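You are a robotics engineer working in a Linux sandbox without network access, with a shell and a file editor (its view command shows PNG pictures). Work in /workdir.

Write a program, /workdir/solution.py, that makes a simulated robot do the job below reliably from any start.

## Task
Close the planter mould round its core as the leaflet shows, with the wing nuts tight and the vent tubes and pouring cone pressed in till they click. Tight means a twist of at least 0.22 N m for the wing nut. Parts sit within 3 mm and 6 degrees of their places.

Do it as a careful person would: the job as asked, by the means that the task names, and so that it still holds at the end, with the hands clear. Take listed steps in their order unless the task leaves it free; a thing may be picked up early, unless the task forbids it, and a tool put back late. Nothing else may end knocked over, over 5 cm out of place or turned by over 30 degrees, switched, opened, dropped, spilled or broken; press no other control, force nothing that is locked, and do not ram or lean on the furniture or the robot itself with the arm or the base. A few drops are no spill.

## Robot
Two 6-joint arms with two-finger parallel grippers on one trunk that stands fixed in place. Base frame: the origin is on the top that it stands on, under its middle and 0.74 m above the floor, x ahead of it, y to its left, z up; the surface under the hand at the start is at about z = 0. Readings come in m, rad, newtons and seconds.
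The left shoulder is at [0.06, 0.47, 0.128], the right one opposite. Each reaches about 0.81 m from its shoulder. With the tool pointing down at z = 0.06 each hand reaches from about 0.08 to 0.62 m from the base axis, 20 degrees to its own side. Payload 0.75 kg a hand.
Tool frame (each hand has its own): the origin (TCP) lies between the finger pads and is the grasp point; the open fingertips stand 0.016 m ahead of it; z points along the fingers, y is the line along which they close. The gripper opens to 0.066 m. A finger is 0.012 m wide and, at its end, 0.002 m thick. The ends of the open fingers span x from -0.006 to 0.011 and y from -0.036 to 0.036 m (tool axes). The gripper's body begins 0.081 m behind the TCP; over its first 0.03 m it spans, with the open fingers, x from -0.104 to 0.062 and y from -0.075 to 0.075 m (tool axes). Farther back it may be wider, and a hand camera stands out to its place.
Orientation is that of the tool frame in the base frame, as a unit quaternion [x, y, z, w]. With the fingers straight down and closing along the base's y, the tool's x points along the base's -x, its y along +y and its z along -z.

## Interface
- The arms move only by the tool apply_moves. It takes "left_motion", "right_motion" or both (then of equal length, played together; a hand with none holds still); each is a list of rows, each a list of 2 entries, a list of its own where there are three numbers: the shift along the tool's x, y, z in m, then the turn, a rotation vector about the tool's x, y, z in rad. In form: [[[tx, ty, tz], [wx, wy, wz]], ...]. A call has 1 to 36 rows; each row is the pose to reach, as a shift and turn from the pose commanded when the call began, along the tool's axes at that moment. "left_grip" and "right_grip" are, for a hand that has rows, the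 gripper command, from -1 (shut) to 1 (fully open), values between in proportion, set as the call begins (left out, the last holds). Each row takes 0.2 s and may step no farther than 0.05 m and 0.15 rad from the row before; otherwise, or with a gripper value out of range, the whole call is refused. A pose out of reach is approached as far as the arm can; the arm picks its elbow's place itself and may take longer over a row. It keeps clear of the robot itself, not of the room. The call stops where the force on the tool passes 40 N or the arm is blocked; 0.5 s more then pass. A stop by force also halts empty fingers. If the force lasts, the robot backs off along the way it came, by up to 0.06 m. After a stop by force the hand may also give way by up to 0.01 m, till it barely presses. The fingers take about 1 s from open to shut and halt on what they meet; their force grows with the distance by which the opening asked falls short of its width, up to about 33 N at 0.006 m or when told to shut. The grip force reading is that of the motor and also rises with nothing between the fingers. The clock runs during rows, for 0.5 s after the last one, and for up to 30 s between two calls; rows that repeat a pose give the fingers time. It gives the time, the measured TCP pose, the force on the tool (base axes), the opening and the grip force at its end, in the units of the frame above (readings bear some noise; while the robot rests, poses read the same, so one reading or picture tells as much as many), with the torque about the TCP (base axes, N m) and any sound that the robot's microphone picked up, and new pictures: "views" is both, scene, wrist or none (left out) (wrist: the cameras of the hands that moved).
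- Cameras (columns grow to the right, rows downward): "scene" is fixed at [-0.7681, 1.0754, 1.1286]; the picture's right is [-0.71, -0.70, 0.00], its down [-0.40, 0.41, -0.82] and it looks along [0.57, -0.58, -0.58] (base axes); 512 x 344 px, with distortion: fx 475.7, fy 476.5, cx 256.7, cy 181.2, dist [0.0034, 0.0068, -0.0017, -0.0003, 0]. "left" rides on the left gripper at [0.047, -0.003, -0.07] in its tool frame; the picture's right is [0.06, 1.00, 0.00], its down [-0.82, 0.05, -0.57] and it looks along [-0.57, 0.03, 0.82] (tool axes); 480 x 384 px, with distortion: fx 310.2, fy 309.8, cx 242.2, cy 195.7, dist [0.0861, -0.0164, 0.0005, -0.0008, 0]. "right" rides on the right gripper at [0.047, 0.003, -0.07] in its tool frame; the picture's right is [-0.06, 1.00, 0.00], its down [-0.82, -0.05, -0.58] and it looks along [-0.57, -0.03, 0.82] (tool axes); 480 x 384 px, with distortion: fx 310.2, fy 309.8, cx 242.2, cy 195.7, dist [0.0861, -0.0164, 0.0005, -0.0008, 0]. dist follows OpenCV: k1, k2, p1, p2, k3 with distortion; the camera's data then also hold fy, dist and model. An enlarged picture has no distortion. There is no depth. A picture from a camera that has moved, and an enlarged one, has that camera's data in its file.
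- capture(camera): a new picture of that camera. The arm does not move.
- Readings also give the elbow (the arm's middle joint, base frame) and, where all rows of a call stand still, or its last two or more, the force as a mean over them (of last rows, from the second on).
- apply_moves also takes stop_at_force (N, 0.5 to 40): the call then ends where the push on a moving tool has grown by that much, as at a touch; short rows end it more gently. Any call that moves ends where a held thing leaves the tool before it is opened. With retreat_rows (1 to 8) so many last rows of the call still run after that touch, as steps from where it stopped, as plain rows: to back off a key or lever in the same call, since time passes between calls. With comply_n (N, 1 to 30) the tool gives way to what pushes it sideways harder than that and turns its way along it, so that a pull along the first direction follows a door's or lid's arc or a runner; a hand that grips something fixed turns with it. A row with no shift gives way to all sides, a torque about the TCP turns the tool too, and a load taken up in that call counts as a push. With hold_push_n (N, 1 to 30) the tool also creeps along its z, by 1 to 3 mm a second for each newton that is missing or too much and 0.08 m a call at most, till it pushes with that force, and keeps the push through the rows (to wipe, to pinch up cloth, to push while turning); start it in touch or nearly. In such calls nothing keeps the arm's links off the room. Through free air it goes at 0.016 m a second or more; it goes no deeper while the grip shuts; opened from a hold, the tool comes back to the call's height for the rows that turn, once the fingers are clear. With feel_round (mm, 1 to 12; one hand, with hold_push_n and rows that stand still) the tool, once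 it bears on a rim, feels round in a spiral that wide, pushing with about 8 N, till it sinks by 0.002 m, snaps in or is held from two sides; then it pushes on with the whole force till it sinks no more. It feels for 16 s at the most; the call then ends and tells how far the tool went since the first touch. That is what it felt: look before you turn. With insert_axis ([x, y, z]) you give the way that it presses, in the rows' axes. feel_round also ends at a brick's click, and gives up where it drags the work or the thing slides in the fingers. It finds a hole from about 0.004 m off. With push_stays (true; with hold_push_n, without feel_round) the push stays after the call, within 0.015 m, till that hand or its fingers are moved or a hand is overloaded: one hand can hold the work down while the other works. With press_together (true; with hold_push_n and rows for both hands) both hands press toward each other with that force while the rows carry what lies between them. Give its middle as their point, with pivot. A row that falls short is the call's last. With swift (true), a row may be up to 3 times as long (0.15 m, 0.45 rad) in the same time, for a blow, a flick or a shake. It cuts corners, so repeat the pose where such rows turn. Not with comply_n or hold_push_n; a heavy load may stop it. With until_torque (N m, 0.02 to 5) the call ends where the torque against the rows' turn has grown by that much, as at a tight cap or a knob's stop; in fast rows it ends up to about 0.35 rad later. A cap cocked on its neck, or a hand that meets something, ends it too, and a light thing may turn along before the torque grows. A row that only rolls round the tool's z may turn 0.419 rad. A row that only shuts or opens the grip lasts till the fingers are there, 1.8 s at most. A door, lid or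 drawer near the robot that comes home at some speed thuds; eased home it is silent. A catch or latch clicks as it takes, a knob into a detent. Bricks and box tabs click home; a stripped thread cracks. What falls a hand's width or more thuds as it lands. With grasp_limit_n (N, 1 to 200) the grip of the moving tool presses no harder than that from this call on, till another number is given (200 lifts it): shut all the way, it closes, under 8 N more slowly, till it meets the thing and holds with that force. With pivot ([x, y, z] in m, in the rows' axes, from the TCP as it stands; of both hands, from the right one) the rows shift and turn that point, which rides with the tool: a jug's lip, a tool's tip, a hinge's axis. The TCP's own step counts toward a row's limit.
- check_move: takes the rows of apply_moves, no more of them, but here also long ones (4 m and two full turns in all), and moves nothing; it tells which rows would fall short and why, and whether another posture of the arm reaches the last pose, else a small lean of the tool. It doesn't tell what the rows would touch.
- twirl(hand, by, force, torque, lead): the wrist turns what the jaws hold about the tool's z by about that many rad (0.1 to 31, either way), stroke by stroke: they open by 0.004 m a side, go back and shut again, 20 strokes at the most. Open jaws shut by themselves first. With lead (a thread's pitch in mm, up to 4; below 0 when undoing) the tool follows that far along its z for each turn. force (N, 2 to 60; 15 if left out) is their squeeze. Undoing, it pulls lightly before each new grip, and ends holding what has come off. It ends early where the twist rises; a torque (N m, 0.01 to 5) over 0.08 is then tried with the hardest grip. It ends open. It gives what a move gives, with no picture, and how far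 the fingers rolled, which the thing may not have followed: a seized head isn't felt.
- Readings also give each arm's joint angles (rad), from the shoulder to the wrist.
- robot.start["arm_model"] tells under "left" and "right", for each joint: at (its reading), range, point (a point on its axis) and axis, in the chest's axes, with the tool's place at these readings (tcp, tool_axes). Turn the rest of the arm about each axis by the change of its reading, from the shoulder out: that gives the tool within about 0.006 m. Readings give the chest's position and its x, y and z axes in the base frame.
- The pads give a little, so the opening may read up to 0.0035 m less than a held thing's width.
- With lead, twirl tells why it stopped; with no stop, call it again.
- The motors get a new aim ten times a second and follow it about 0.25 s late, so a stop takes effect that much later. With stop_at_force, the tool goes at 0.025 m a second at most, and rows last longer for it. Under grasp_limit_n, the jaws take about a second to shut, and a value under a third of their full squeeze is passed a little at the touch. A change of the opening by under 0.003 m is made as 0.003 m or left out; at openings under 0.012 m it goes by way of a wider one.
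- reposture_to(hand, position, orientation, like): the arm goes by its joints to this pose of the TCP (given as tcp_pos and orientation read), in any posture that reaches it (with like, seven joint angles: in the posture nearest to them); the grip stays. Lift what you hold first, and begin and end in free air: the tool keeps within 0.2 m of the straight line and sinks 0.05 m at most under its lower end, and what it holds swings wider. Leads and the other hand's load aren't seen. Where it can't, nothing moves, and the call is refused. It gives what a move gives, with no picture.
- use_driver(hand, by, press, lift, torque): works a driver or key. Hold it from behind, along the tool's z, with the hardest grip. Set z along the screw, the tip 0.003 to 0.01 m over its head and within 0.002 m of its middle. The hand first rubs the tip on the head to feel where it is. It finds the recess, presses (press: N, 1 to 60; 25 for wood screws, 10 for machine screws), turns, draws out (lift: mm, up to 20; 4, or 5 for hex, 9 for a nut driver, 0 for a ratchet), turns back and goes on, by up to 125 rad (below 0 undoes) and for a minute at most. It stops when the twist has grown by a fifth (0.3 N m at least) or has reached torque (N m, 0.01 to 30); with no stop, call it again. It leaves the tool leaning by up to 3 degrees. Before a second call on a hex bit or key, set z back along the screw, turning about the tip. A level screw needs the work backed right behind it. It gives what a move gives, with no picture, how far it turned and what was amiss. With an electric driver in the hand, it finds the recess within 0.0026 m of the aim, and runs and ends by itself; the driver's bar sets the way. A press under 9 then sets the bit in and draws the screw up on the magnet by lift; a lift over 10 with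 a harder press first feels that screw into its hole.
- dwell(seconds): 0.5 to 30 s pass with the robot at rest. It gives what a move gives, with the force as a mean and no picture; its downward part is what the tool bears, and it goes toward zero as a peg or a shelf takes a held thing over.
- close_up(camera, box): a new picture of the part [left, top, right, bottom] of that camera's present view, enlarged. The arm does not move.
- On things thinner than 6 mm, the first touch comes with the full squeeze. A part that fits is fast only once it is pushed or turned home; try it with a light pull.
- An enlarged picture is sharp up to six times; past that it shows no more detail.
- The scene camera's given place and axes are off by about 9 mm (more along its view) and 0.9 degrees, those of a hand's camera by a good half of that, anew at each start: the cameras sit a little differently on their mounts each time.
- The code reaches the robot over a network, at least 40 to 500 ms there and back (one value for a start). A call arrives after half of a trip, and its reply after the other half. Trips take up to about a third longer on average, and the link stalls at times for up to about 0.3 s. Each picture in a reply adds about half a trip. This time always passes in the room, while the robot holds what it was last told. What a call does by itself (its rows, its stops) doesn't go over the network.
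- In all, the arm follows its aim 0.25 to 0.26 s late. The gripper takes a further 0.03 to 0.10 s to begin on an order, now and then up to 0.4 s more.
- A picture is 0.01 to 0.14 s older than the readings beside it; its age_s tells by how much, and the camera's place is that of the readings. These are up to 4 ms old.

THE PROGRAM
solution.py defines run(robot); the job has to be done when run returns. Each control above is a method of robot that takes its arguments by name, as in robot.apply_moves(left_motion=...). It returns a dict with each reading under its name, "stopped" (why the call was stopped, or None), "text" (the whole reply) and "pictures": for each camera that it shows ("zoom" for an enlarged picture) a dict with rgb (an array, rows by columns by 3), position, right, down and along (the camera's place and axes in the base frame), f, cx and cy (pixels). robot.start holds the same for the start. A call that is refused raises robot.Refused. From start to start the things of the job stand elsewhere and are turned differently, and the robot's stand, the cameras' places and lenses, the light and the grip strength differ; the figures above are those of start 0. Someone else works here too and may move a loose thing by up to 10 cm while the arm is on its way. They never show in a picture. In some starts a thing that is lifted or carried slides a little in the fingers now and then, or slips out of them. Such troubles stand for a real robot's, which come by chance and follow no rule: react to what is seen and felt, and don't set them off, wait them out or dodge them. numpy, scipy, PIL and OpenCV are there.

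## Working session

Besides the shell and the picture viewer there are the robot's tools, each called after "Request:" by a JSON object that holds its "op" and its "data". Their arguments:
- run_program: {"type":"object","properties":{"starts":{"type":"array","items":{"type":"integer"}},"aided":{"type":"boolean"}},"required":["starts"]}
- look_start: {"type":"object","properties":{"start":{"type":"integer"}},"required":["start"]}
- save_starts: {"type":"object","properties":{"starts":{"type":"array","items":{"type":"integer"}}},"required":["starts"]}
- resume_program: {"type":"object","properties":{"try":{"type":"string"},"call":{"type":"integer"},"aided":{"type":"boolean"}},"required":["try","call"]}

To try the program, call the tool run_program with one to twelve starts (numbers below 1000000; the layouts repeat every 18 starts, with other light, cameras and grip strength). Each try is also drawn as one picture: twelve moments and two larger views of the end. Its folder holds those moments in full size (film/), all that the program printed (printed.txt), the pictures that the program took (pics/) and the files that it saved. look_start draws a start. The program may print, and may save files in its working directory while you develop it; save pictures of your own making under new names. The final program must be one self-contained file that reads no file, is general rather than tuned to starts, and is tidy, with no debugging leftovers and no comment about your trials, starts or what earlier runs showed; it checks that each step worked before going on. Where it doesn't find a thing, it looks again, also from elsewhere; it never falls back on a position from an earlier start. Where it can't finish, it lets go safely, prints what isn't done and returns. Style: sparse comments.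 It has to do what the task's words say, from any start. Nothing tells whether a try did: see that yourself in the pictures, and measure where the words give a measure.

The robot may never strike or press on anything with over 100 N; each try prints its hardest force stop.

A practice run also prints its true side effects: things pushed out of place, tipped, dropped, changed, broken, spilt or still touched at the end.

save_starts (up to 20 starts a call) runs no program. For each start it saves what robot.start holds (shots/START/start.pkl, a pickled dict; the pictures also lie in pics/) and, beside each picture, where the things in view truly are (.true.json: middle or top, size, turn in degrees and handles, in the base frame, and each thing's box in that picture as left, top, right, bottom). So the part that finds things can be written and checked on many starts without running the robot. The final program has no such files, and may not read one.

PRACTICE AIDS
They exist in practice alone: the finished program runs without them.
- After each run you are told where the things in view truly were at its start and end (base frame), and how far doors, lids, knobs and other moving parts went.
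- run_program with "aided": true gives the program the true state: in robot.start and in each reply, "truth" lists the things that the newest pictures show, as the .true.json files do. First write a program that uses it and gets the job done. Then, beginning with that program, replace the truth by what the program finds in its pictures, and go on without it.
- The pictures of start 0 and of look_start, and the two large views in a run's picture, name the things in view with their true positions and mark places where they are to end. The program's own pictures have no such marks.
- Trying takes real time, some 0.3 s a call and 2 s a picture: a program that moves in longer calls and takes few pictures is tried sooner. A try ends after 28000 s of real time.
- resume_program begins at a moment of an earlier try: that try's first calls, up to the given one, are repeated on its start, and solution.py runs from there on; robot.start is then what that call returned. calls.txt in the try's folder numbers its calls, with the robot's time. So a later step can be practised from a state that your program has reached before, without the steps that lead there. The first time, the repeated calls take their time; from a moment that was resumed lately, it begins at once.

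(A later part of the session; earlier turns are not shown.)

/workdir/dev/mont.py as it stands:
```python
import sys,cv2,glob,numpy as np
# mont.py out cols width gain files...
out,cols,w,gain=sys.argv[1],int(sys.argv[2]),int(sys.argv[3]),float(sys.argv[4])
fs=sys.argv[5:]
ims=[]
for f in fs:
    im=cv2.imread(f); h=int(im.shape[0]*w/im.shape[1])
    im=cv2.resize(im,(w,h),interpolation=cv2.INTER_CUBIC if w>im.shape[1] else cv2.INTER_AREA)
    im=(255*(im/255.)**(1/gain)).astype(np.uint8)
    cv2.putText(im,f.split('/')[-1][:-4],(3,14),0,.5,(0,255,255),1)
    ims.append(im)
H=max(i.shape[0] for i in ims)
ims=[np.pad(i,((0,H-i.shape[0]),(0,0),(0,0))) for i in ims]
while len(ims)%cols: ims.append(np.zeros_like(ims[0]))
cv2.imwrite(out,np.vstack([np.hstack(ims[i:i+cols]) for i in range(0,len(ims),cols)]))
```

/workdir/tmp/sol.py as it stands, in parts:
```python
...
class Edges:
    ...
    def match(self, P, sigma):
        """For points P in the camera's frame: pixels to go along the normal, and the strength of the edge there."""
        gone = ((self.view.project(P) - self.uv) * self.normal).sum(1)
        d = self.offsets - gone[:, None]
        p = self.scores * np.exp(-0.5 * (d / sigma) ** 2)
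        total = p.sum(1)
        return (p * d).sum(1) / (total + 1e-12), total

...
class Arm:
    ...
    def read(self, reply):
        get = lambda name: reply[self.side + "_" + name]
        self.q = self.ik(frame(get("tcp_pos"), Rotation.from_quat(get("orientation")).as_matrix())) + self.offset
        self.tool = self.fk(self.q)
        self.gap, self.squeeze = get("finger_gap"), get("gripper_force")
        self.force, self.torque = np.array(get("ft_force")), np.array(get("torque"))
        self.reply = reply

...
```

View /workdir/tmp/m.jpg

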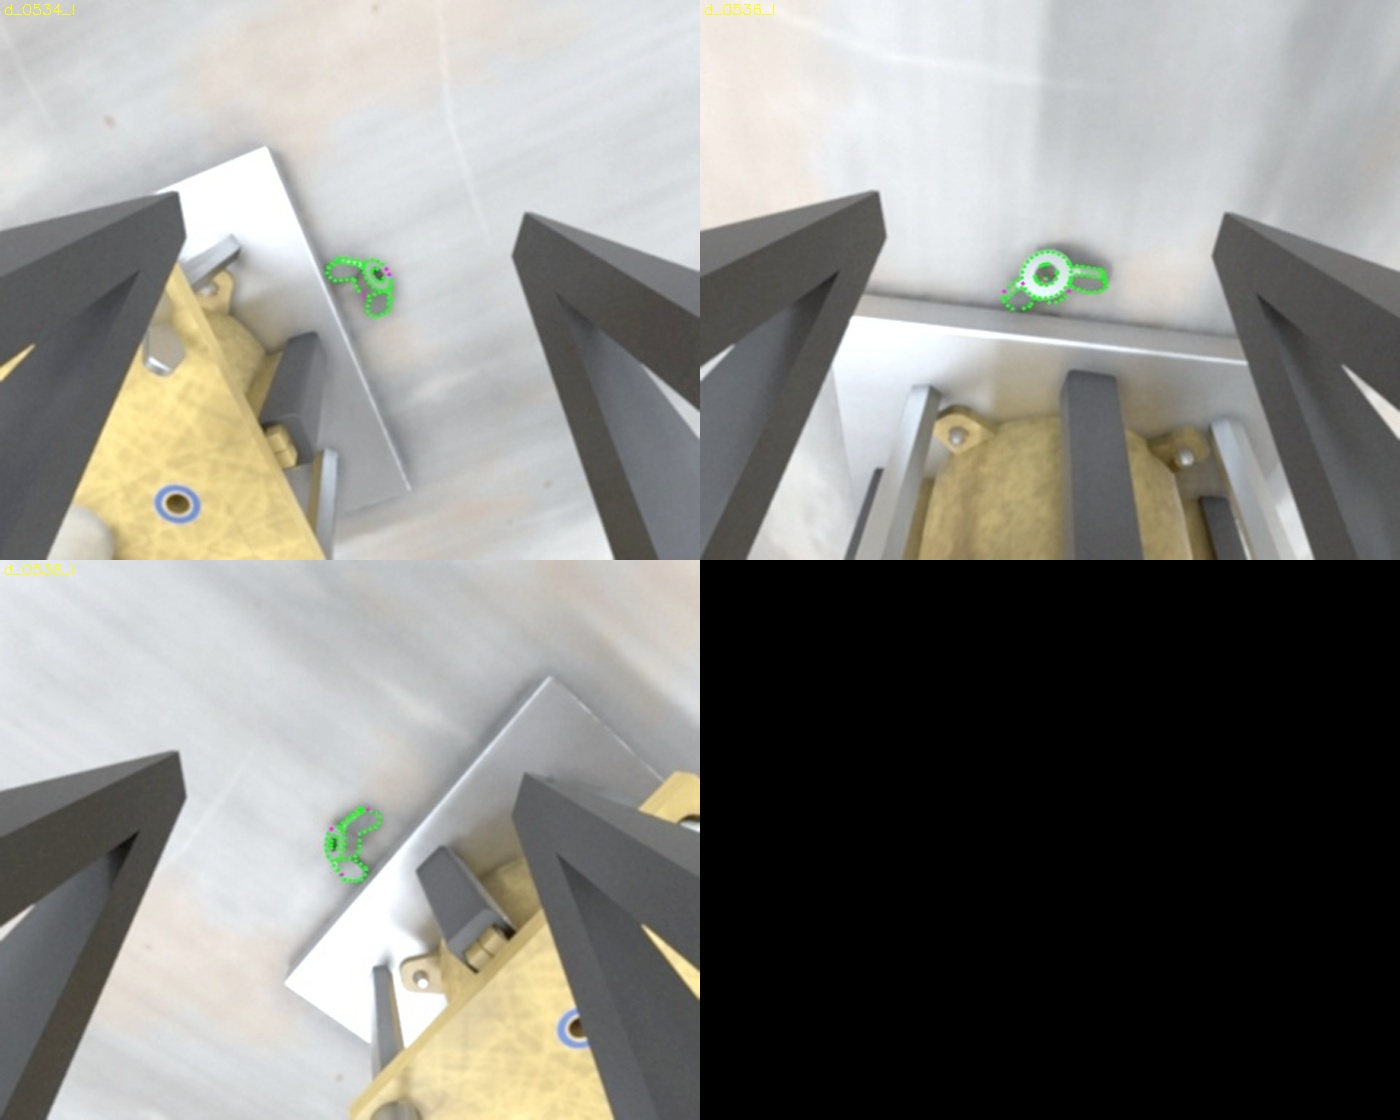

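```bash
cd /workdir; awk '/== step 1 /{f=1} f' runs/044_start32/o.txt | grep -v stroke | cut -c1-200 | head -230
```

```text
== step 1 quarter call 90 t=194
  plans [0.4 0.5 0.6 0.7] [23, 19, 22, 15]
  take quarter left [0.336 0.284 0.045] 1.0 [ 0.07 0.25 -0.97] 0.3
  locate ['0.80/92', '0.83/91', '0.81/90'] [ 0.9 1.2 0. -0.2 -0.1 0.5]
  at [-1. -1.1 0.1 -0.2 -0.3 0.2]
  gap 0.0055 33.1
  held 0.76/138 [-0.8 1.6 -1.1 1.1 0.3 -1.3] 0.82/131 [-2. 1.7 -0.4 1.1 1.2 -0.6]
  mould 0.64/251 [-0.3 -0.3 0.3 0. 0. -0.1]
  off [ 0.1 1.4 -9.6] [ 0.7 0.2 -1.2]
  held 0.75/140 [-0.8 1.6 -1.1 1.2 0.4 -1.3] 0.81/132 [-2. 1.7 -0.4 1.2 1.2 -0.7]
  mould 0.61/256 [-0.2 -0.2 0.4 0. 0. 0. ]
  off [-0. 0.6 0.8] [ 0.2 -0.1 -0.1]
  height [-0.1 -0.7 -1.5] [ 2.3 -4.1 3.3]
  height [ 0.6 0.6 -0.6] [ 8.5 -12.2 1.3]
  height [ 0.3 0.5 -0.1] [ 8.8 -13.2 1.2]
  held 0.74/141 [-0.8 1.6 -1.2 1.3 0.4 -1.3] 0.80/133 [-1.2 1.7 -1. 1.3 0.7 -1.1]
  mould 0.61/265 [-0.3 0.1 0.3 0. 0.1 0. ]
  swung 0 -0.0
  height [ 1.5 0.2 -0.2] [ 1.5 -1. 3. ]
  held 0.72/140 [-0.9 1.6 -1. 1.2 0.4 -1.2] 0.77/138 [-0.9 1.7 -1. 1.3 0.5 -1.3]
  mould 0.59/269 [-0.1 -0.2 0.1 -0.1 0. -0.2]
  off [-1.4 -0.5 -2.9] [-0.1 -0.1 -0.6]
  held 0.76/139 [-0.7 1.6 -1.1 1.3 0.3 -1.3] 0.80/139 [-0.6 1.7 -1.2 1.3 0.3 -1.5]
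  mould 0.61/268 [-0.1 -0.3 0.3 -0.1 0. -0.1]
  off [ 0.4 -0.7 1.6] [-0.2 -0.1 -0.1]
  height [ 0.5 -0. 0.9] [ 2.5 -2.8 6.3]
  gone 17.4 None
  height [ 0. 0.6 -0.4] [ 2.5 -2.8 6.3]
  mould 0.58/269 [ 0.1 -0.3 0.8 -0.1 0. 0. ]
  examine 0.75/168 [ 0.3 0.3 -0.7 0.2 0.3 0.3] 0.75/168 [ 0.3 0.3 -0.7 0.2 0.3 0.3] 0.80/168 [ 0.5 0.4 -1.6 0.4 0.3 0.1]
== step 2 quarter call 116 t=233
  plans [2.3 2.7 inf] [22, 19, 15]
  take quarter left [0.527 0.322 0.045] 1.0 [ 0.22 -0.41 -0.88] 2
  locate ['0.73/82', '0.73/81', '0.74/80'] [-0.5 1.2 0.5 -0.1 0. 0.3]
  at [-1.1 0.6 0.5 0.1 -0.3 0.3]
  gap 0.0073 32.6
  held 0.46/135 [-1.4 -0.4 0.4 0.3 -2.4 -1.6] 0.68/130 [-5.1 -0.2 -4.8 -0.3 0.6 -5.1]
  mould 0.64/255 [ 0.7 0.2 0.2 -0.1 0. 0.1]
  off [ 1.9 -2.6 -8.5] [-0.4 -2.9 -3.8]
  held 0.66/130 [0.1 0. 0. 0. 0. 0.1] 0.68/130 [0. 0. 0. 0. 0.1 0. ]
  mould 0.57/249 [ 0.2 0. 0.3 -0.2 0. 0.1]
  off [-0.1 -0.8 1. ] [-0.1 0.2 0.4]
  height [0.4 0.5 0.2] [ 9. -9.2 0.2]
  height [-0.2 0.4 1.3] [ 7.7 -9.1 1.6]
  height [-0.2 -0.4 1.6] [ 8.7 -9.5 3.2]
  held 0.66/130 [ 0. 0. 0. -0.1 0. 0. ] 0.67/129 [-0.1 0. 0.1 -0.1 0.1 -0.1]
  mould 0.57/259 [ 0.2 0.2 -0.1 -0.1 0. 0. ]
  swung 0 -0.1
  height [-0.8 -0. -1.5] [ 1.6 -2.5 2.9]
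  held 0.70/130 [ 0. 0. 0.1 -0.1 0.1 0. ] 0.69/130 [ 0. -0.1 0. -0.1 0.1 0. ]
  mould 0.59/270 [ 0.1 0.3 0.1 -0.1 -0.1 0.1]
  off [ 0.8 0.2 -1.8] [ 0. -0.2 -0.1]
  held 0.69/130 [-0.1 0. 0.1 -0.1 0.1 -0.1] 0.70/129 [-0.2 0. 0.2 -0.1 0.2 -0.1]
  mould 0.60/270 [0. 0.3 0.1 0. 0. 0. ]
  off [ 0.8 0.1 -1.8] [ 0. -0.2 -0.1]
  height [ 0.3 -0.2 2.8] [ 5.3 -4.2 10.9]
  gone 16.0 None
  height [ 0.6 -0.8 1.4] [ 5.3 -4.2 10.9]
  mould 0.58/263 [ 0.2 -0.2 0.3 0. -0.1 -0.1]
  examine 0.70/129 [ 0.3 0.1 -0.6 -0.2 0.2 0. ] 0.70/129 [ 0.3 0.1 -0.6 -0.2 0.2 0. ] 0.70/130 [ 0.4 -0.2 -0.9 -0.4 0.1 0. ]
== step 3 quarter call 142 t=274
  plans [1.4 3. ] [19, 15]
  take quarter left [0.345 0.511 0.045] 1.0 [ 0.07 -0.25 -0.97] 0.3
  locate ['0.79/91', '0.83/90', '0.80/91'] [-1.3 -0.4 0.5 0. -0.2 1.5]
  at [-0.6 0. 1. 0.1 -0.1 -0.1]
  gap 0.0055 33.3
  held 0.67/158 [-0.4 -1. -0.6 -0.6 0.8 1.2] 0.72/160 [ 1.4 -0.9 -2. -0.7 -0.3 2.3]
  mould 0.60/247 [ 0. 0.1 0.4 -0.2 -0.1 0. ]
  off [ -1. 0.3 -12.8] [1.3 0.7 1.2]
  held 0.66/157 [-0.6 -1. -0.5 -0.5 1. 1.1] 0.72/160 [ 1. -0.9 -1.7 -0.6 -0.1 2.2]
  mould 0.62/242 [-0.1 0.2 0.3 -0.2 -0.2 0. ]
  off [-1. 1.5 -1. ] [0.2 0.4 0.3]
  height [-0.8 -0.3 2.6] [ 8.1 -9.9 2.8]
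  height [-0.9 -0.6 -1.6] [-5.2 3.9 -1.4]
  height [-0.3 -1.4 0.7] [-0.9 -2.6 3.5]
  held 0.67/156 [-0.3 -0.9 -0.6 -0.6 0.7 1.5] 0.72/159 [ 0.4 -0.9 -1.2 -0.6 0.3 1.9]
  mould 0.59/242 [ 0.1 0. 0.5 -0.2 -0.2 0. ]
  swung 12 0.3
  height [ 2.4 1.2 -1.4] [ 1.1 -1.8 2.3]
  held 0.66/158 [ 0.1 -0.9 -1. -0.6 0.4 1.7] 0.73/161 [ 1.5 -0.9 -2. -0.6 -0.3 2.4]
  mould 0.50/245 [-0.3 0.6 0.3 -0.1 -0.1 0.2]
  off [-3. -1.8 -2. ] [-0.4 -0.2 0.1]
  held 0.69/155 [-0.3 -0.9 -0.6 -0.3 0.8 1.3] 0.74/160 [ 1.9 -0.8 -2.3 -0.4 -0.5 2.7]
  mould 0.51/246 [ 0. 0.2 0.2 -0.2 -0.1 0.1]
  off [ 0.4 0.6 -0.2] [ 0.5 0.1 -0.4]
  height [ 0.1 -1.1 1.4] [-0.8 1.4 4.2]
  gone 17.3 None
  height [ 0. -0.8 0.3] [-0.8 1.4 4.2]
  mould 0.54/253 [ 0. 0. 0.4 -0.3 -0.1 0.1]
  examine 0.66/171 [ 0.3 -0.5 -0.2 -0.4 0.3 -0.2] 0.66/171 [ 0.3 -0.5 -0.2 -0.4 0.3 -0.2] 0.66/167 [ 0.5 -0.7 -1.8 -0.8 0.2 0.1]
== step 4 quarter call 174 t=329
  plans [3.5] [13]
  take quarter left [0.445 0.174 0.045] 1.0 [ 0.04 0.25 -0.97] 2.5
  locate ['0.72/100', '0.73/100', '0.29/100'] [ 1.1 -0.2 0.4 0.2 -0.2 -0.4]
  at [-0.2 0.4 -0.3 -0.4 -0.3 0.1]
  gap 0.0062 33.0
  held 0.54/193 [ 0.2 -0.1 -0.7 0.1 -0.2 -1.4] 0.54/193 [ 0.3 -0.1 -0.8 0. -0.2 -1.5]
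  mould 0.61/207 [-0.3 -0.5 0.5 -0.1 -0.2 -0.3]
  off [ 3.7 2.4 -8.1] [ 0.7 -0.5 -1.6]
  held 0.54/194 [ 0.2 -0.1 -0.6 0. -0.2 -1.4] 0.56/192 [ 0.2 -0.1 -0.6 0.1 -0.2 -1.4]
  mould 0.65/217 [-0.3 -0.3 0.7 -0.1 -0.2 -0.2]
  off [-0.2 0.2 1.3] [-0.1 0.4 -0. ]
  height [-2.1 0.3 2.6] [ 4.8 -16.7 4.3]
  height [ 2.4 -0.1 -0.2] [-3.6 18.8 -8. ]
  height [ 1.9 0.4 -5.8] [ 0.8 -2.3 2.6]
  held 0.51/191 [ 0.1 -0.2 -0.3 -0.3 -0.2 -1.3] 0.53/192 [ 0.2 -0.2 -0.5 -0.3 -0.1 -1.4]
  mould 0.61/218 [-0.3 -0.5 0.6 -0.2 -0.2 -0.1]
  swung 12 0.1
  height [ 1. 1.2 -0.6] [ 4.8 -15.4 0.5]
  held 0.57/193 [ 0.2 -0.1 -0.7 0. -0.1 -1.5] 0.56/192 [ 0.3 -0.1 -1. -0.1 -0.1 -1.5]
  mould 0.52/114 [-0.3 -0.2 0.3 -0.1 -0.1 0. ]
  off [-0.3 -1.6 -3.1] [-0.2 -0.3 -0.1]
  held 0.54/192 [ 0.2 -0.1 -0.4 0.4 -0.6 -1.5] 0.54/193 [ 0.4 0. -1. 0.4 -0.6 -1.7]
  mould 0.47/111 [ 0. 0.1 0.4 -0.1 0. 0. ]
  off [-0.4 1.8 0.6] [ 1.3 -0.2 0.3]
  height [ 0.8 -0.2 1.7] [-2.6 9. 1.1]
  gone 16.8 None
  height [-0.1 -0.7 0.5] [-2.6 9. 1.1]
  mould 0.48/146 [-0.6 -0.2 0.3 -0.1 -0.1 0. ]
  examine 0.64/175 [-0.1 0.2 0.6 0.1 0.4 0.2] 0.64/175 [-0.1 0.2 0.6 0.1 0.4 0.2] 0.67/174 [-0.1 0.2 0.6 0.2 0.4 0.2]
== step 5 clip call 208 t=382
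  plans [0.3 0.3 0.3 0.6] [22, 24, 22, 17]
  take clip left [0.401 0.383 0.047] 1.0 [-0. 0. -1.] 0
  locate ['0.69/99', '0.69/98', '0.69/98'] [ 3.1 -0.7 -0.2 0. 0. -6.4]
  at [ 1.1 -0.4 -0.8 -0.1 0.1 0.2]
  gap 0.0203 33.2
  held 0.83/214 [ 0. 0.1 -1.2 -0.4 0.6 0. ] 0.81/212 [ 0.2 0.1 -1.4 -0.4 0.5 -0.1]
  mould 0.64/246 [ 0. 0.6 0.5 0. 0. -0.2]
  off [ 1.3 3.5 -10. ] [-0.6 0.1 -0. ]
  held 0.80/215 [ 0.1 0.1 -1.2 -0.4 0.5 0.1] 0.82/213 [ 0.3 0.1 -1.5 -0.5 0.5 0.1]
  mould 0.64/251 [ 0. 0.4 0.5 0. -0.1 -0.2]
  off [-0.1 0.4 -0.9] [ 0.3 -0.1 -0.3]
  height [ 0.3 -0.5 2.6] [ 7.1 -11.4 3.4]
  height [ 1.1 1.1 -76. ] [-2. 0.8 3.7]
  gone 76.0 False
  height [ 1. 0.1 17.3] [-2. 0.8 3.7]
   [221 apply_moves]  the left tool went since the first touch: [0.0004, 0.0026, 0.0]
  height [ 1.7 2.7 -1.3] [-1.6 -7.9 8.3]
  height [ 1.6 2.6 -0.7] [-1.6 -7.9 8.3]
  mould 0.64/218 [-0.4 0.3 0. -0.2 -0.1 -0.1]
  examine 0.80/162 [-0.1 -0.5 -0.2 0.1 0. -8.2] 0.80/162 [-0.1 -0.5 -0.2 0.1 0. -8.2] 0.82/161 [-0.1 -0.5 -0.2 0. 0.1 -8.5]
  mould 0.59/242 [ 0.1 -0.1 0. -0.1 0. 0.2]
  examine 0.79/145 [ 0.2 -1. 0.1 0. -0.2 -8.8] 0.79/145 [ 0.2 -1. 0.1 0. -0.2 -8.8] 0.79/124 [ 0. -1.4 -0.7 0.1 -0.3 -8.9]
  TROUBLE a clip did not sit right
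    truth []
== step 5 clip call 227 t=442
  plans [0.3 0.3 0.3 0.6] [24, 22, 10, 18]
  take clip left [0.35 0.384 0.047] 1.0 [-0. 0. -1.] 0
  locate ['0.69/100', '0.66/99', '0.66/99'] [ 1.7 -0.9 -0.3 0. -0.1 -9.7]
  at [ 0.7 -0.6 0.8 0. 0. -0.3]
  gap 0.0205 33.0
  held 0.81/213 [ 0.3 0.1 -1. -0.7 0.6 0.4] 0.83/214 [ 0.5 0.1 -1.4 -0.7 0.5 0.5]
  mould 0.62/246 [ 0. 0. 0.7 -0.2 0. 0. ]
  off [ -0.8 0.8 -13.5] [-0.4 0.7 0.4]
  held 0.82/211 [ 0.3 0.1 -1. -0.7 0.6 0.4] 0.81/215 [ 0.4 0.1 -1.3 -0.7 0.6 0.6]
  mould 0.63/253 [-0.3 0. 0.6 -0.1 0. 0.1]
  off [ 0. -0.7 -0.5] [0.2 0.4 0.1]
  height [-0.4 -0.2 0. ] [ 1.7 -1.5 3.7]
   [239 apply_moves]  the left tool went since the first touch: [0.0009, -0.0008, -0.0005]
  height [ 1. -0.4 -11.4] [-1.4 2.3 12.3]
  held 0.84/180 [-0.2 0.2 -1.4 0. 2.3 -0.2] 0.84/182 [ 0. 0.2 -1.7 -0.1 2.5 -0.3]
  mould 0.62/257 [-0.2 0. 0.5 -0.1 0. 0. ]
  seen in [ 0.1 -0.6 -10.9]
  gone 11.4 True
  held 0.83/212 [-0.1 0.2 -1.5 -0.1 2.4 -0.2] 0.84/216 [ 0.1 0.2 -1.9 -0.1 2.3 -0.3]
  mould 0.63/248 [ 0. -0.3 0.3 -0.1 0. 0.1]
  off [ 1.6 -1.8 -1.4] [-1.7 -0.9 -0.2]
  held 0.83/212 [-0.1 0.2 -1.6 0. 2.4 -0.1] 0.84/213 [ 0.1 0.2 -2. 0. 2.3 0. ]
  mould 0.65/263 [ 0.1 0. 0.3 -0.2 0. 0.1]
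  off [ 0.1 0.2 -1.7] [0.3 0.1 0.4]
  height [-0.7 -0.1 -0.5] [ 0.7 -0.3 3.4]
   [248 apply_moves]  the left tool went since the first touch: [-0.0026, 0.0008, -0.0009]
  height [ -2.6 0.5 -11.7] [ 1.8 -1.5 5.7]
  held 0.82/182 [-0.8 0.2 -2.4 0. 4.3 -0.1] 0.81/192 [-0.4 0.2 -3. -0.1 4.5 -0.3]
  mould 0.66/258 [ 0.1 0.1 0.6 -0.1 0. 0.1]
  seen in [ 1.7 1.8 -11.1]
  gone 11.7 False
  held 0.83/180 [-0.7 0.2 -2.5 0. 4.2 -0.1] 0.81/192 [-0.4 0.2 -3.1 -0.2 4.5 -0.4]
  mould 0.66/259 [ 0. 0.1 0.6 -0.1 0. 0.1]
  seen in [ 1.6 1.7 -11.1]
  held 0.80/210 [-0.7 0.2 -2.5 -0.1 4.3 -0.2] 0.81/218 [-0.4 0.2 -3.1 -0.2 4.3 -0.4]
  mould 0.66/244 [ 0.1 -0.3 0.4 -0.2 0. 0. ]
  off [ 7.2 -6.9 -3.1] [-2.4 -0.3 -1.6]
  held 0.81/213 [-0.7 0.2 -2.5 -0.1 4.4 -0.3] 0.83/216 [-0.4 0.2 -3. -0.2 4.4 -0.5]
  mould 0.62/267 [ 0.2 -0.1 0.4 -0.2 0. 0.1]
  off [-0.3 -0.5 -0.8] [ 0.3 0.1 -0.1]
  height [ 0.3 1.3 -0.4] [ 1.2 -1.7 4.3]
   [260 apply_moves]  the left tool went since the first touch: [-0.0069, 0.0007, -0.0007]
  height [ -6.1 1.2 -11.4] [ 8.3 -9.2 10.6]
  held 0.43/176 [ 1.4 0.2 -0.3 -0.3 2.7 -0.2] 0.81/194 [-1.2 0.1 -4.4 -0.6 6.9 -0.4]
  mould 0.64/271 [-0.1 0.1 0.4 -0.1 -0.1 -0.1]
  seen in [ 3.6 4.8 -9.4]
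  gone 11.4 False
  held 0.84/216 [ 0.2 0. -0.1 -0.1 -0.4 -0.1] 0.83/215 [ 0.2 0. -0.2 -0.2 -0.4 -0.3]
  mould 0.61/254 [ 0. 0.1 0.7 -0.1 -0.1 0.1]
  off [11.6 -8.2 -1.4] [-2.7 0.1 -0.5]
  held 0.84/218 [ 0.1 -0.1 -0.1 -0.1 -0.3 0. ] 0.85/218 [ 0.1 -0.1 -0.1 -0.1 -0.3 0. ]
  mould 0.60/268 [ 0.3 -0.1 0.5 -0.2 -0.1 0.1]
  off [ 0.4 -0.4 0.1] [-0.2 -0.1 0.2]
  height [-0.1 0.1 -2.5] [ 1.2 -2.3 3.6]
   [268 apply_moves]  the left tool went since the first touch: [0.0032, -0.005, -0.0007]
  height [ 3.6 -5.3 -11.1] [-0.9 3.9 13.6]
  held 0.80/201 [-0.7 0.2 -1.1 1.2 2.1 -0.3] 0.84/199 [-0.7 0.3 -1. 1.3 3.7 -0.4]
  mould 0.63/273 [ 0. 0. 0.8 -0.2 -0.1 0. ]
  seen in [ -3.1 -2.5 -10.2]
  gone 11.1 False
  held 0.84/220 [-0.7 0.2 -1. 1.2 3.7 -0.3] 0.84/220 [-0.7 0.3 -1. 1.3 3.7 -0.4]
  mould 0.64/268 [-0.1 -0.1 0.6 -0.2 0. 0.1]
  off [ 1.4 -0.6 0.9] [-4.8 -2.1 -0.4]
  held 0.81/218 [-0.6 0.2 -1.2 1.2 3.6 -0.3] 0.82/220 [-0.6 0.2 -1.1 1.3 3.7 -0.2]
  mould 0.66/269 [ 0.2 0.1 0.5 -0.1 0. 0. ]
  off [ 0.4 0.8 -2.2] [ 0.3 -0.2 0.1]
  height [ 0.2 1.9 -2.6] [ 0.5 -2.3 4.9]
   [281 apply_moves]  the left tool went since the first touch: [-0.0023, -0.0007, -0.0008]
  height [ -1.4 1.1 -10.4] [ 8.2 -8. 9. ]
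  held 0.69/197 [-1.3 0.2 -2.3 1.1 4.4 -0.2] 0.79/202 [-1.2 0.2 -2.4 1.1 6.4 -0.1]
  mould 0.64/271 [-0.1 0.2 0.3 -0.1 0. -0.2]
  seen in [ 4.3 0.5 -8.7]
  gone 10.4 False
  TROUBLE the clip did not go in
    truth [('ge clip', [0.302, 0.096, 0.156], 3)]
  held 0.80/220 [ 0. 0. 0.1 0. -0.1 0.2] 0.81/220 [-0.1 -0.1 0.2 0. -0.1 0.3]
== step 1 quarter call 291 t=608
  mould 0.39/225 [ 0. 0.1 0.2 -0.1 -0.2 -0.3]
  mould 0.39/232 [-0.6 -0.6 0.5 -0.4 0. -0.5]
  examine 0.63/150 [0.4 0.6 0. 0.5 0.3 0.9] 0.63/150 [0.4 0.6 0. 0.5 0.3 0.9] 0.63/152 [ 1.4 0.1 0. 0.2 -0.3 0.9]
== step 2 quarter call 293 t=612
  mould 0.51/237 [ 0.5 -0.1 0.5 -0.1 -0.2 0.1]
  examine 0.60/186 [-0.5 -0.2 -0.6 -0.2 0.3 0.3] 0.60/186 [-0.5 -0.2 -0.6 -0.2 0.3 0.3] 0.60/185 [-0.5 -0.2 -0.7 -0.2 0.3 0.2]
== step 3 quarter call 295 t=616
```

```bash
cd /workdir; cat dev/t_q.py; timeout 100 python dev/t_q.py 044_start32 208 232 clip 0.12; python dev/mont.py tmp/m.jpg 2 700 1.3 runs/044_start32/d_022*_x.jpg;  grep -h -A0 "examine" runs/044_start*/o.txt | wc -l
```

```text
from lab import *
import sys
r=Run(sys.argv[1]); lo,hi=int(sys.argv[2]),int(sys.argv[3]); what=sys.argv[4]
plate=None
for n in sorted(r.by):
    if r.by[n][0]!='close_up': continue
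    T=r.by[n][2].get('truth',[])
    for t in T:
        if t['name']=='mould plate': plate=t
    if lo<=n<=hi:
        out=[]
        for t in T:
            d=(np.array(t['centre'])-plate['centre'])*1e3
            if what in t['name'] and norm(d[:2])<float(sys.argv[5] if len(sys.argv)>5 else 120):
                a=heading(d)/DEG-plate['yaw']
                out.append('r%.1f a%.1f z%.0f yaw%.0f tilt%d'%(norm(d[:2]),wrap(a,360),t['centre'][2]*1e3,wrap(t['yaw']-plate['yaw'],360),t['tilt']))
        print(n,' | '.join(out))
208 
210 
216 
218 
224 
227 
229 
701
```

View /workdir/tmp/m.jpg

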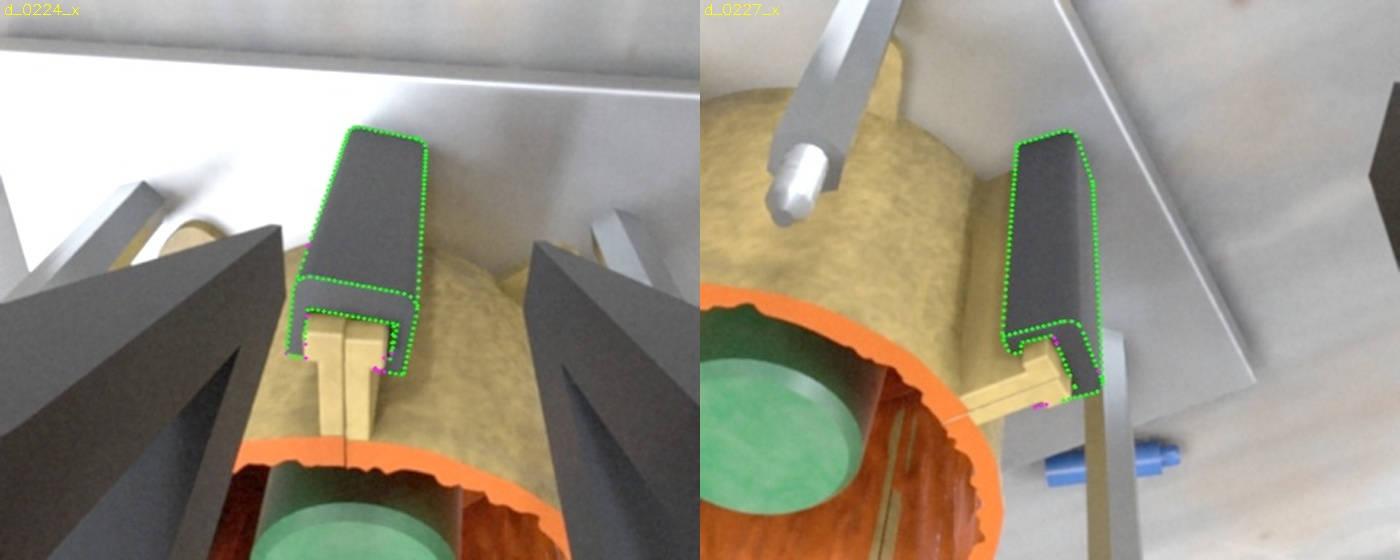

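```bash
cd /workdir; cat > dev/t_seat.py <<'E'
import glob,re,sys,numpy as np
out={}
for d in sorted(sum((glob.glob('/workdir/runs/%s_*'%a) for a in sys.argv[1:]),[])):
    try: L=open(d+'/o.txt').read().split('\n')
    except: continue
    kind=None; last=None
    for l in L+['== step 0 end call']:
        if l.startswith('== step'):
            if last is not None and kind: out.setdefault(kind,[]).append((last,d[-11:]))
            kind=l.split(' call')[0].split(' ',3)[3]; last=None
        m=re.match(r'  examine \S+ \[([^\]]*)\]',l)
        if m: last=[float(x) for x in m.group(1).split()]
for k,v in out.items():
    A=np.array([a for a,_ in v]); print(k,len(A),'mean',A.mean(0).round(1),'sd',A.std(0).round(1))
    if k=='clip': print('  yaw',np.sort(abs(A[:,5]))[::-1][:25])
    print('  tilt',np.sort(np.hypot(A[:,3],A[:,4]))[::-1][:12].round(1),'\n  xy',np.sort(np.hypot(A[:,0],A[:,1]))[::-1][:12].round(1),'\n  z',np.sort(A[:,2])[::-1][:12])
E
python dev/t_seat.py 043 044
```

```text
core 20 mean [ 0.2 -0.1 -0.2 -0.  -0.   0. ] sd [0.2 0.4 0.5 0.2 0.2 0.6]
  tilt [0.9 0.6 0.3 0.3 0.2 0.2 0.2 0.2 0.2 0.2 0.2 0.2] 
  xy [0.9 0.7 0.6 0.6 0.6 0.6 0.6 0.5 0.4 0.4 0.4 0.4] 
  z [ 0.5  0.5  0.5  0.4  0.4  0.3  0.3  0.  -0.2 -0.2 -0.3 -0.3]
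quarter 111 mean [ 0.1  0.1 -0.3  0.1  0.3  0. ] sd [0.4 0.4 0.7 0.3 0.2 0.4]
  tilt [0.9 0.8 0.8 0.8 0.8 0.8 0.7 0.7 0.7 0.7 0.7 0.6] 
  xy [1.8 1.1 1.1 0.9 0.9 0.9 0.8 0.8 0.8 0.8 0.8 0.8] 
  z [2.3 1.3 1.2 1.1 0.9 0.9 0.8 0.8 0.8 0.7 0.7 0.6]
clip 73 mean [ 0.1 -0.1 -0.9 -0.  -0.  -0.3] sd [0.6 0.5 0.7 0.3 0.5 1.9]
  yaw [8.8 4.5 3.9 3.8 3.6 3.5 3.5 3.2 3.2 2.9 2.8 2.5 2.5 2.1 2.  1.9 1.8 1.8
 1.7 1.7 1.7 1.7 1.5 1.4 1.3]
  tilt [2.2 2.  1.3 1.  0.9 0.9 0.9 0.8 0.7 0.6 0.6 0.6] 
  xy [2.5 2.3 1.4 1.3 1.2 1.2 1.1 1.  1.  1.  0.9 0.9] 
  z [ 0.9  0.5  0.4  0.2  0.2  0.2  0.1  0.   0.  -0.1 -0.1 -0.2]
lid 18 mean [ 0.   0.1  0.2 -0.1  0.   0. ] sd [0.7 0.8 0.3 0.2 0.2 0.2]
  tilt [0.6 0.4 0.4 0.4 0.4 0.3 0.3 0.3 0.3 0.2 0.2 0.2] 
  xy [1.7 1.5 1.4 1.3 1.2 1.2 1.1 1.1 1.1 0.9 0.9 0.9] 
  z [1.  0.5 0.4 0.3 0.3 0.3 0.3 0.3 0.3 0.2 0.1 0.1]
wing nut 70 mean [ 0.3  0.1  0.9 -0.1 -1.  45.1] sd [ 0.8  0.8  1.6  1.4  2.5 95. ]
  tilt [20.8  3.8  3.6  3.5  3.4  3.3  3.1  3.   2.8  2.8  2.6  2.4] 
  xy [3.9 3.  2.  1.8 1.7 1.6 1.6 1.6 1.6 1.6 1.5 1.5] 
  z [10.8  2.3  2.1  1.9  1.9  1.8  1.7  1.7  1.7  1.6  1.5  1.5]
vent tube 57 mean [-0.2  0.3  1.7 -0.   0.   0.3] sd [1.4 0.9 1.6 0.6 0.3 2.1]
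  tilt [3.1 2.9 1.  0.8 0.7 0.7 0.7 0.7 0.6 0.6 0.6 0.5] 
  xy [10.3  6.7  1.   0.9  0.9  0.8  0.7  0.7  0.7  0.7  0.6  0.6] 
  z [11.   7.8  3.1  2.3  2.3  2.2  2.2  2.2  2.1  2.1  2.1  2. ]
pouring cone 14 mean [ 0.  -0.   0.5  0.2  0.2  0.2] sd [0.1 0.2 1.  0.7 0.3 0.3]
  tilt [2.5 1.1 1.  0.6 0.5 0.4 0.4 0.3 0.2 0.2 0.2 0.2] 
  xy [0.9 0.4 0.2 0.2 0.2 0.2 0.1 0.1 0.1 0.1 0.  0. ] 
  z [1.2 1.1 1.1 1.  0.9 0.9 0.8 0.8 0.7 0.7 0.7 0.7]
```

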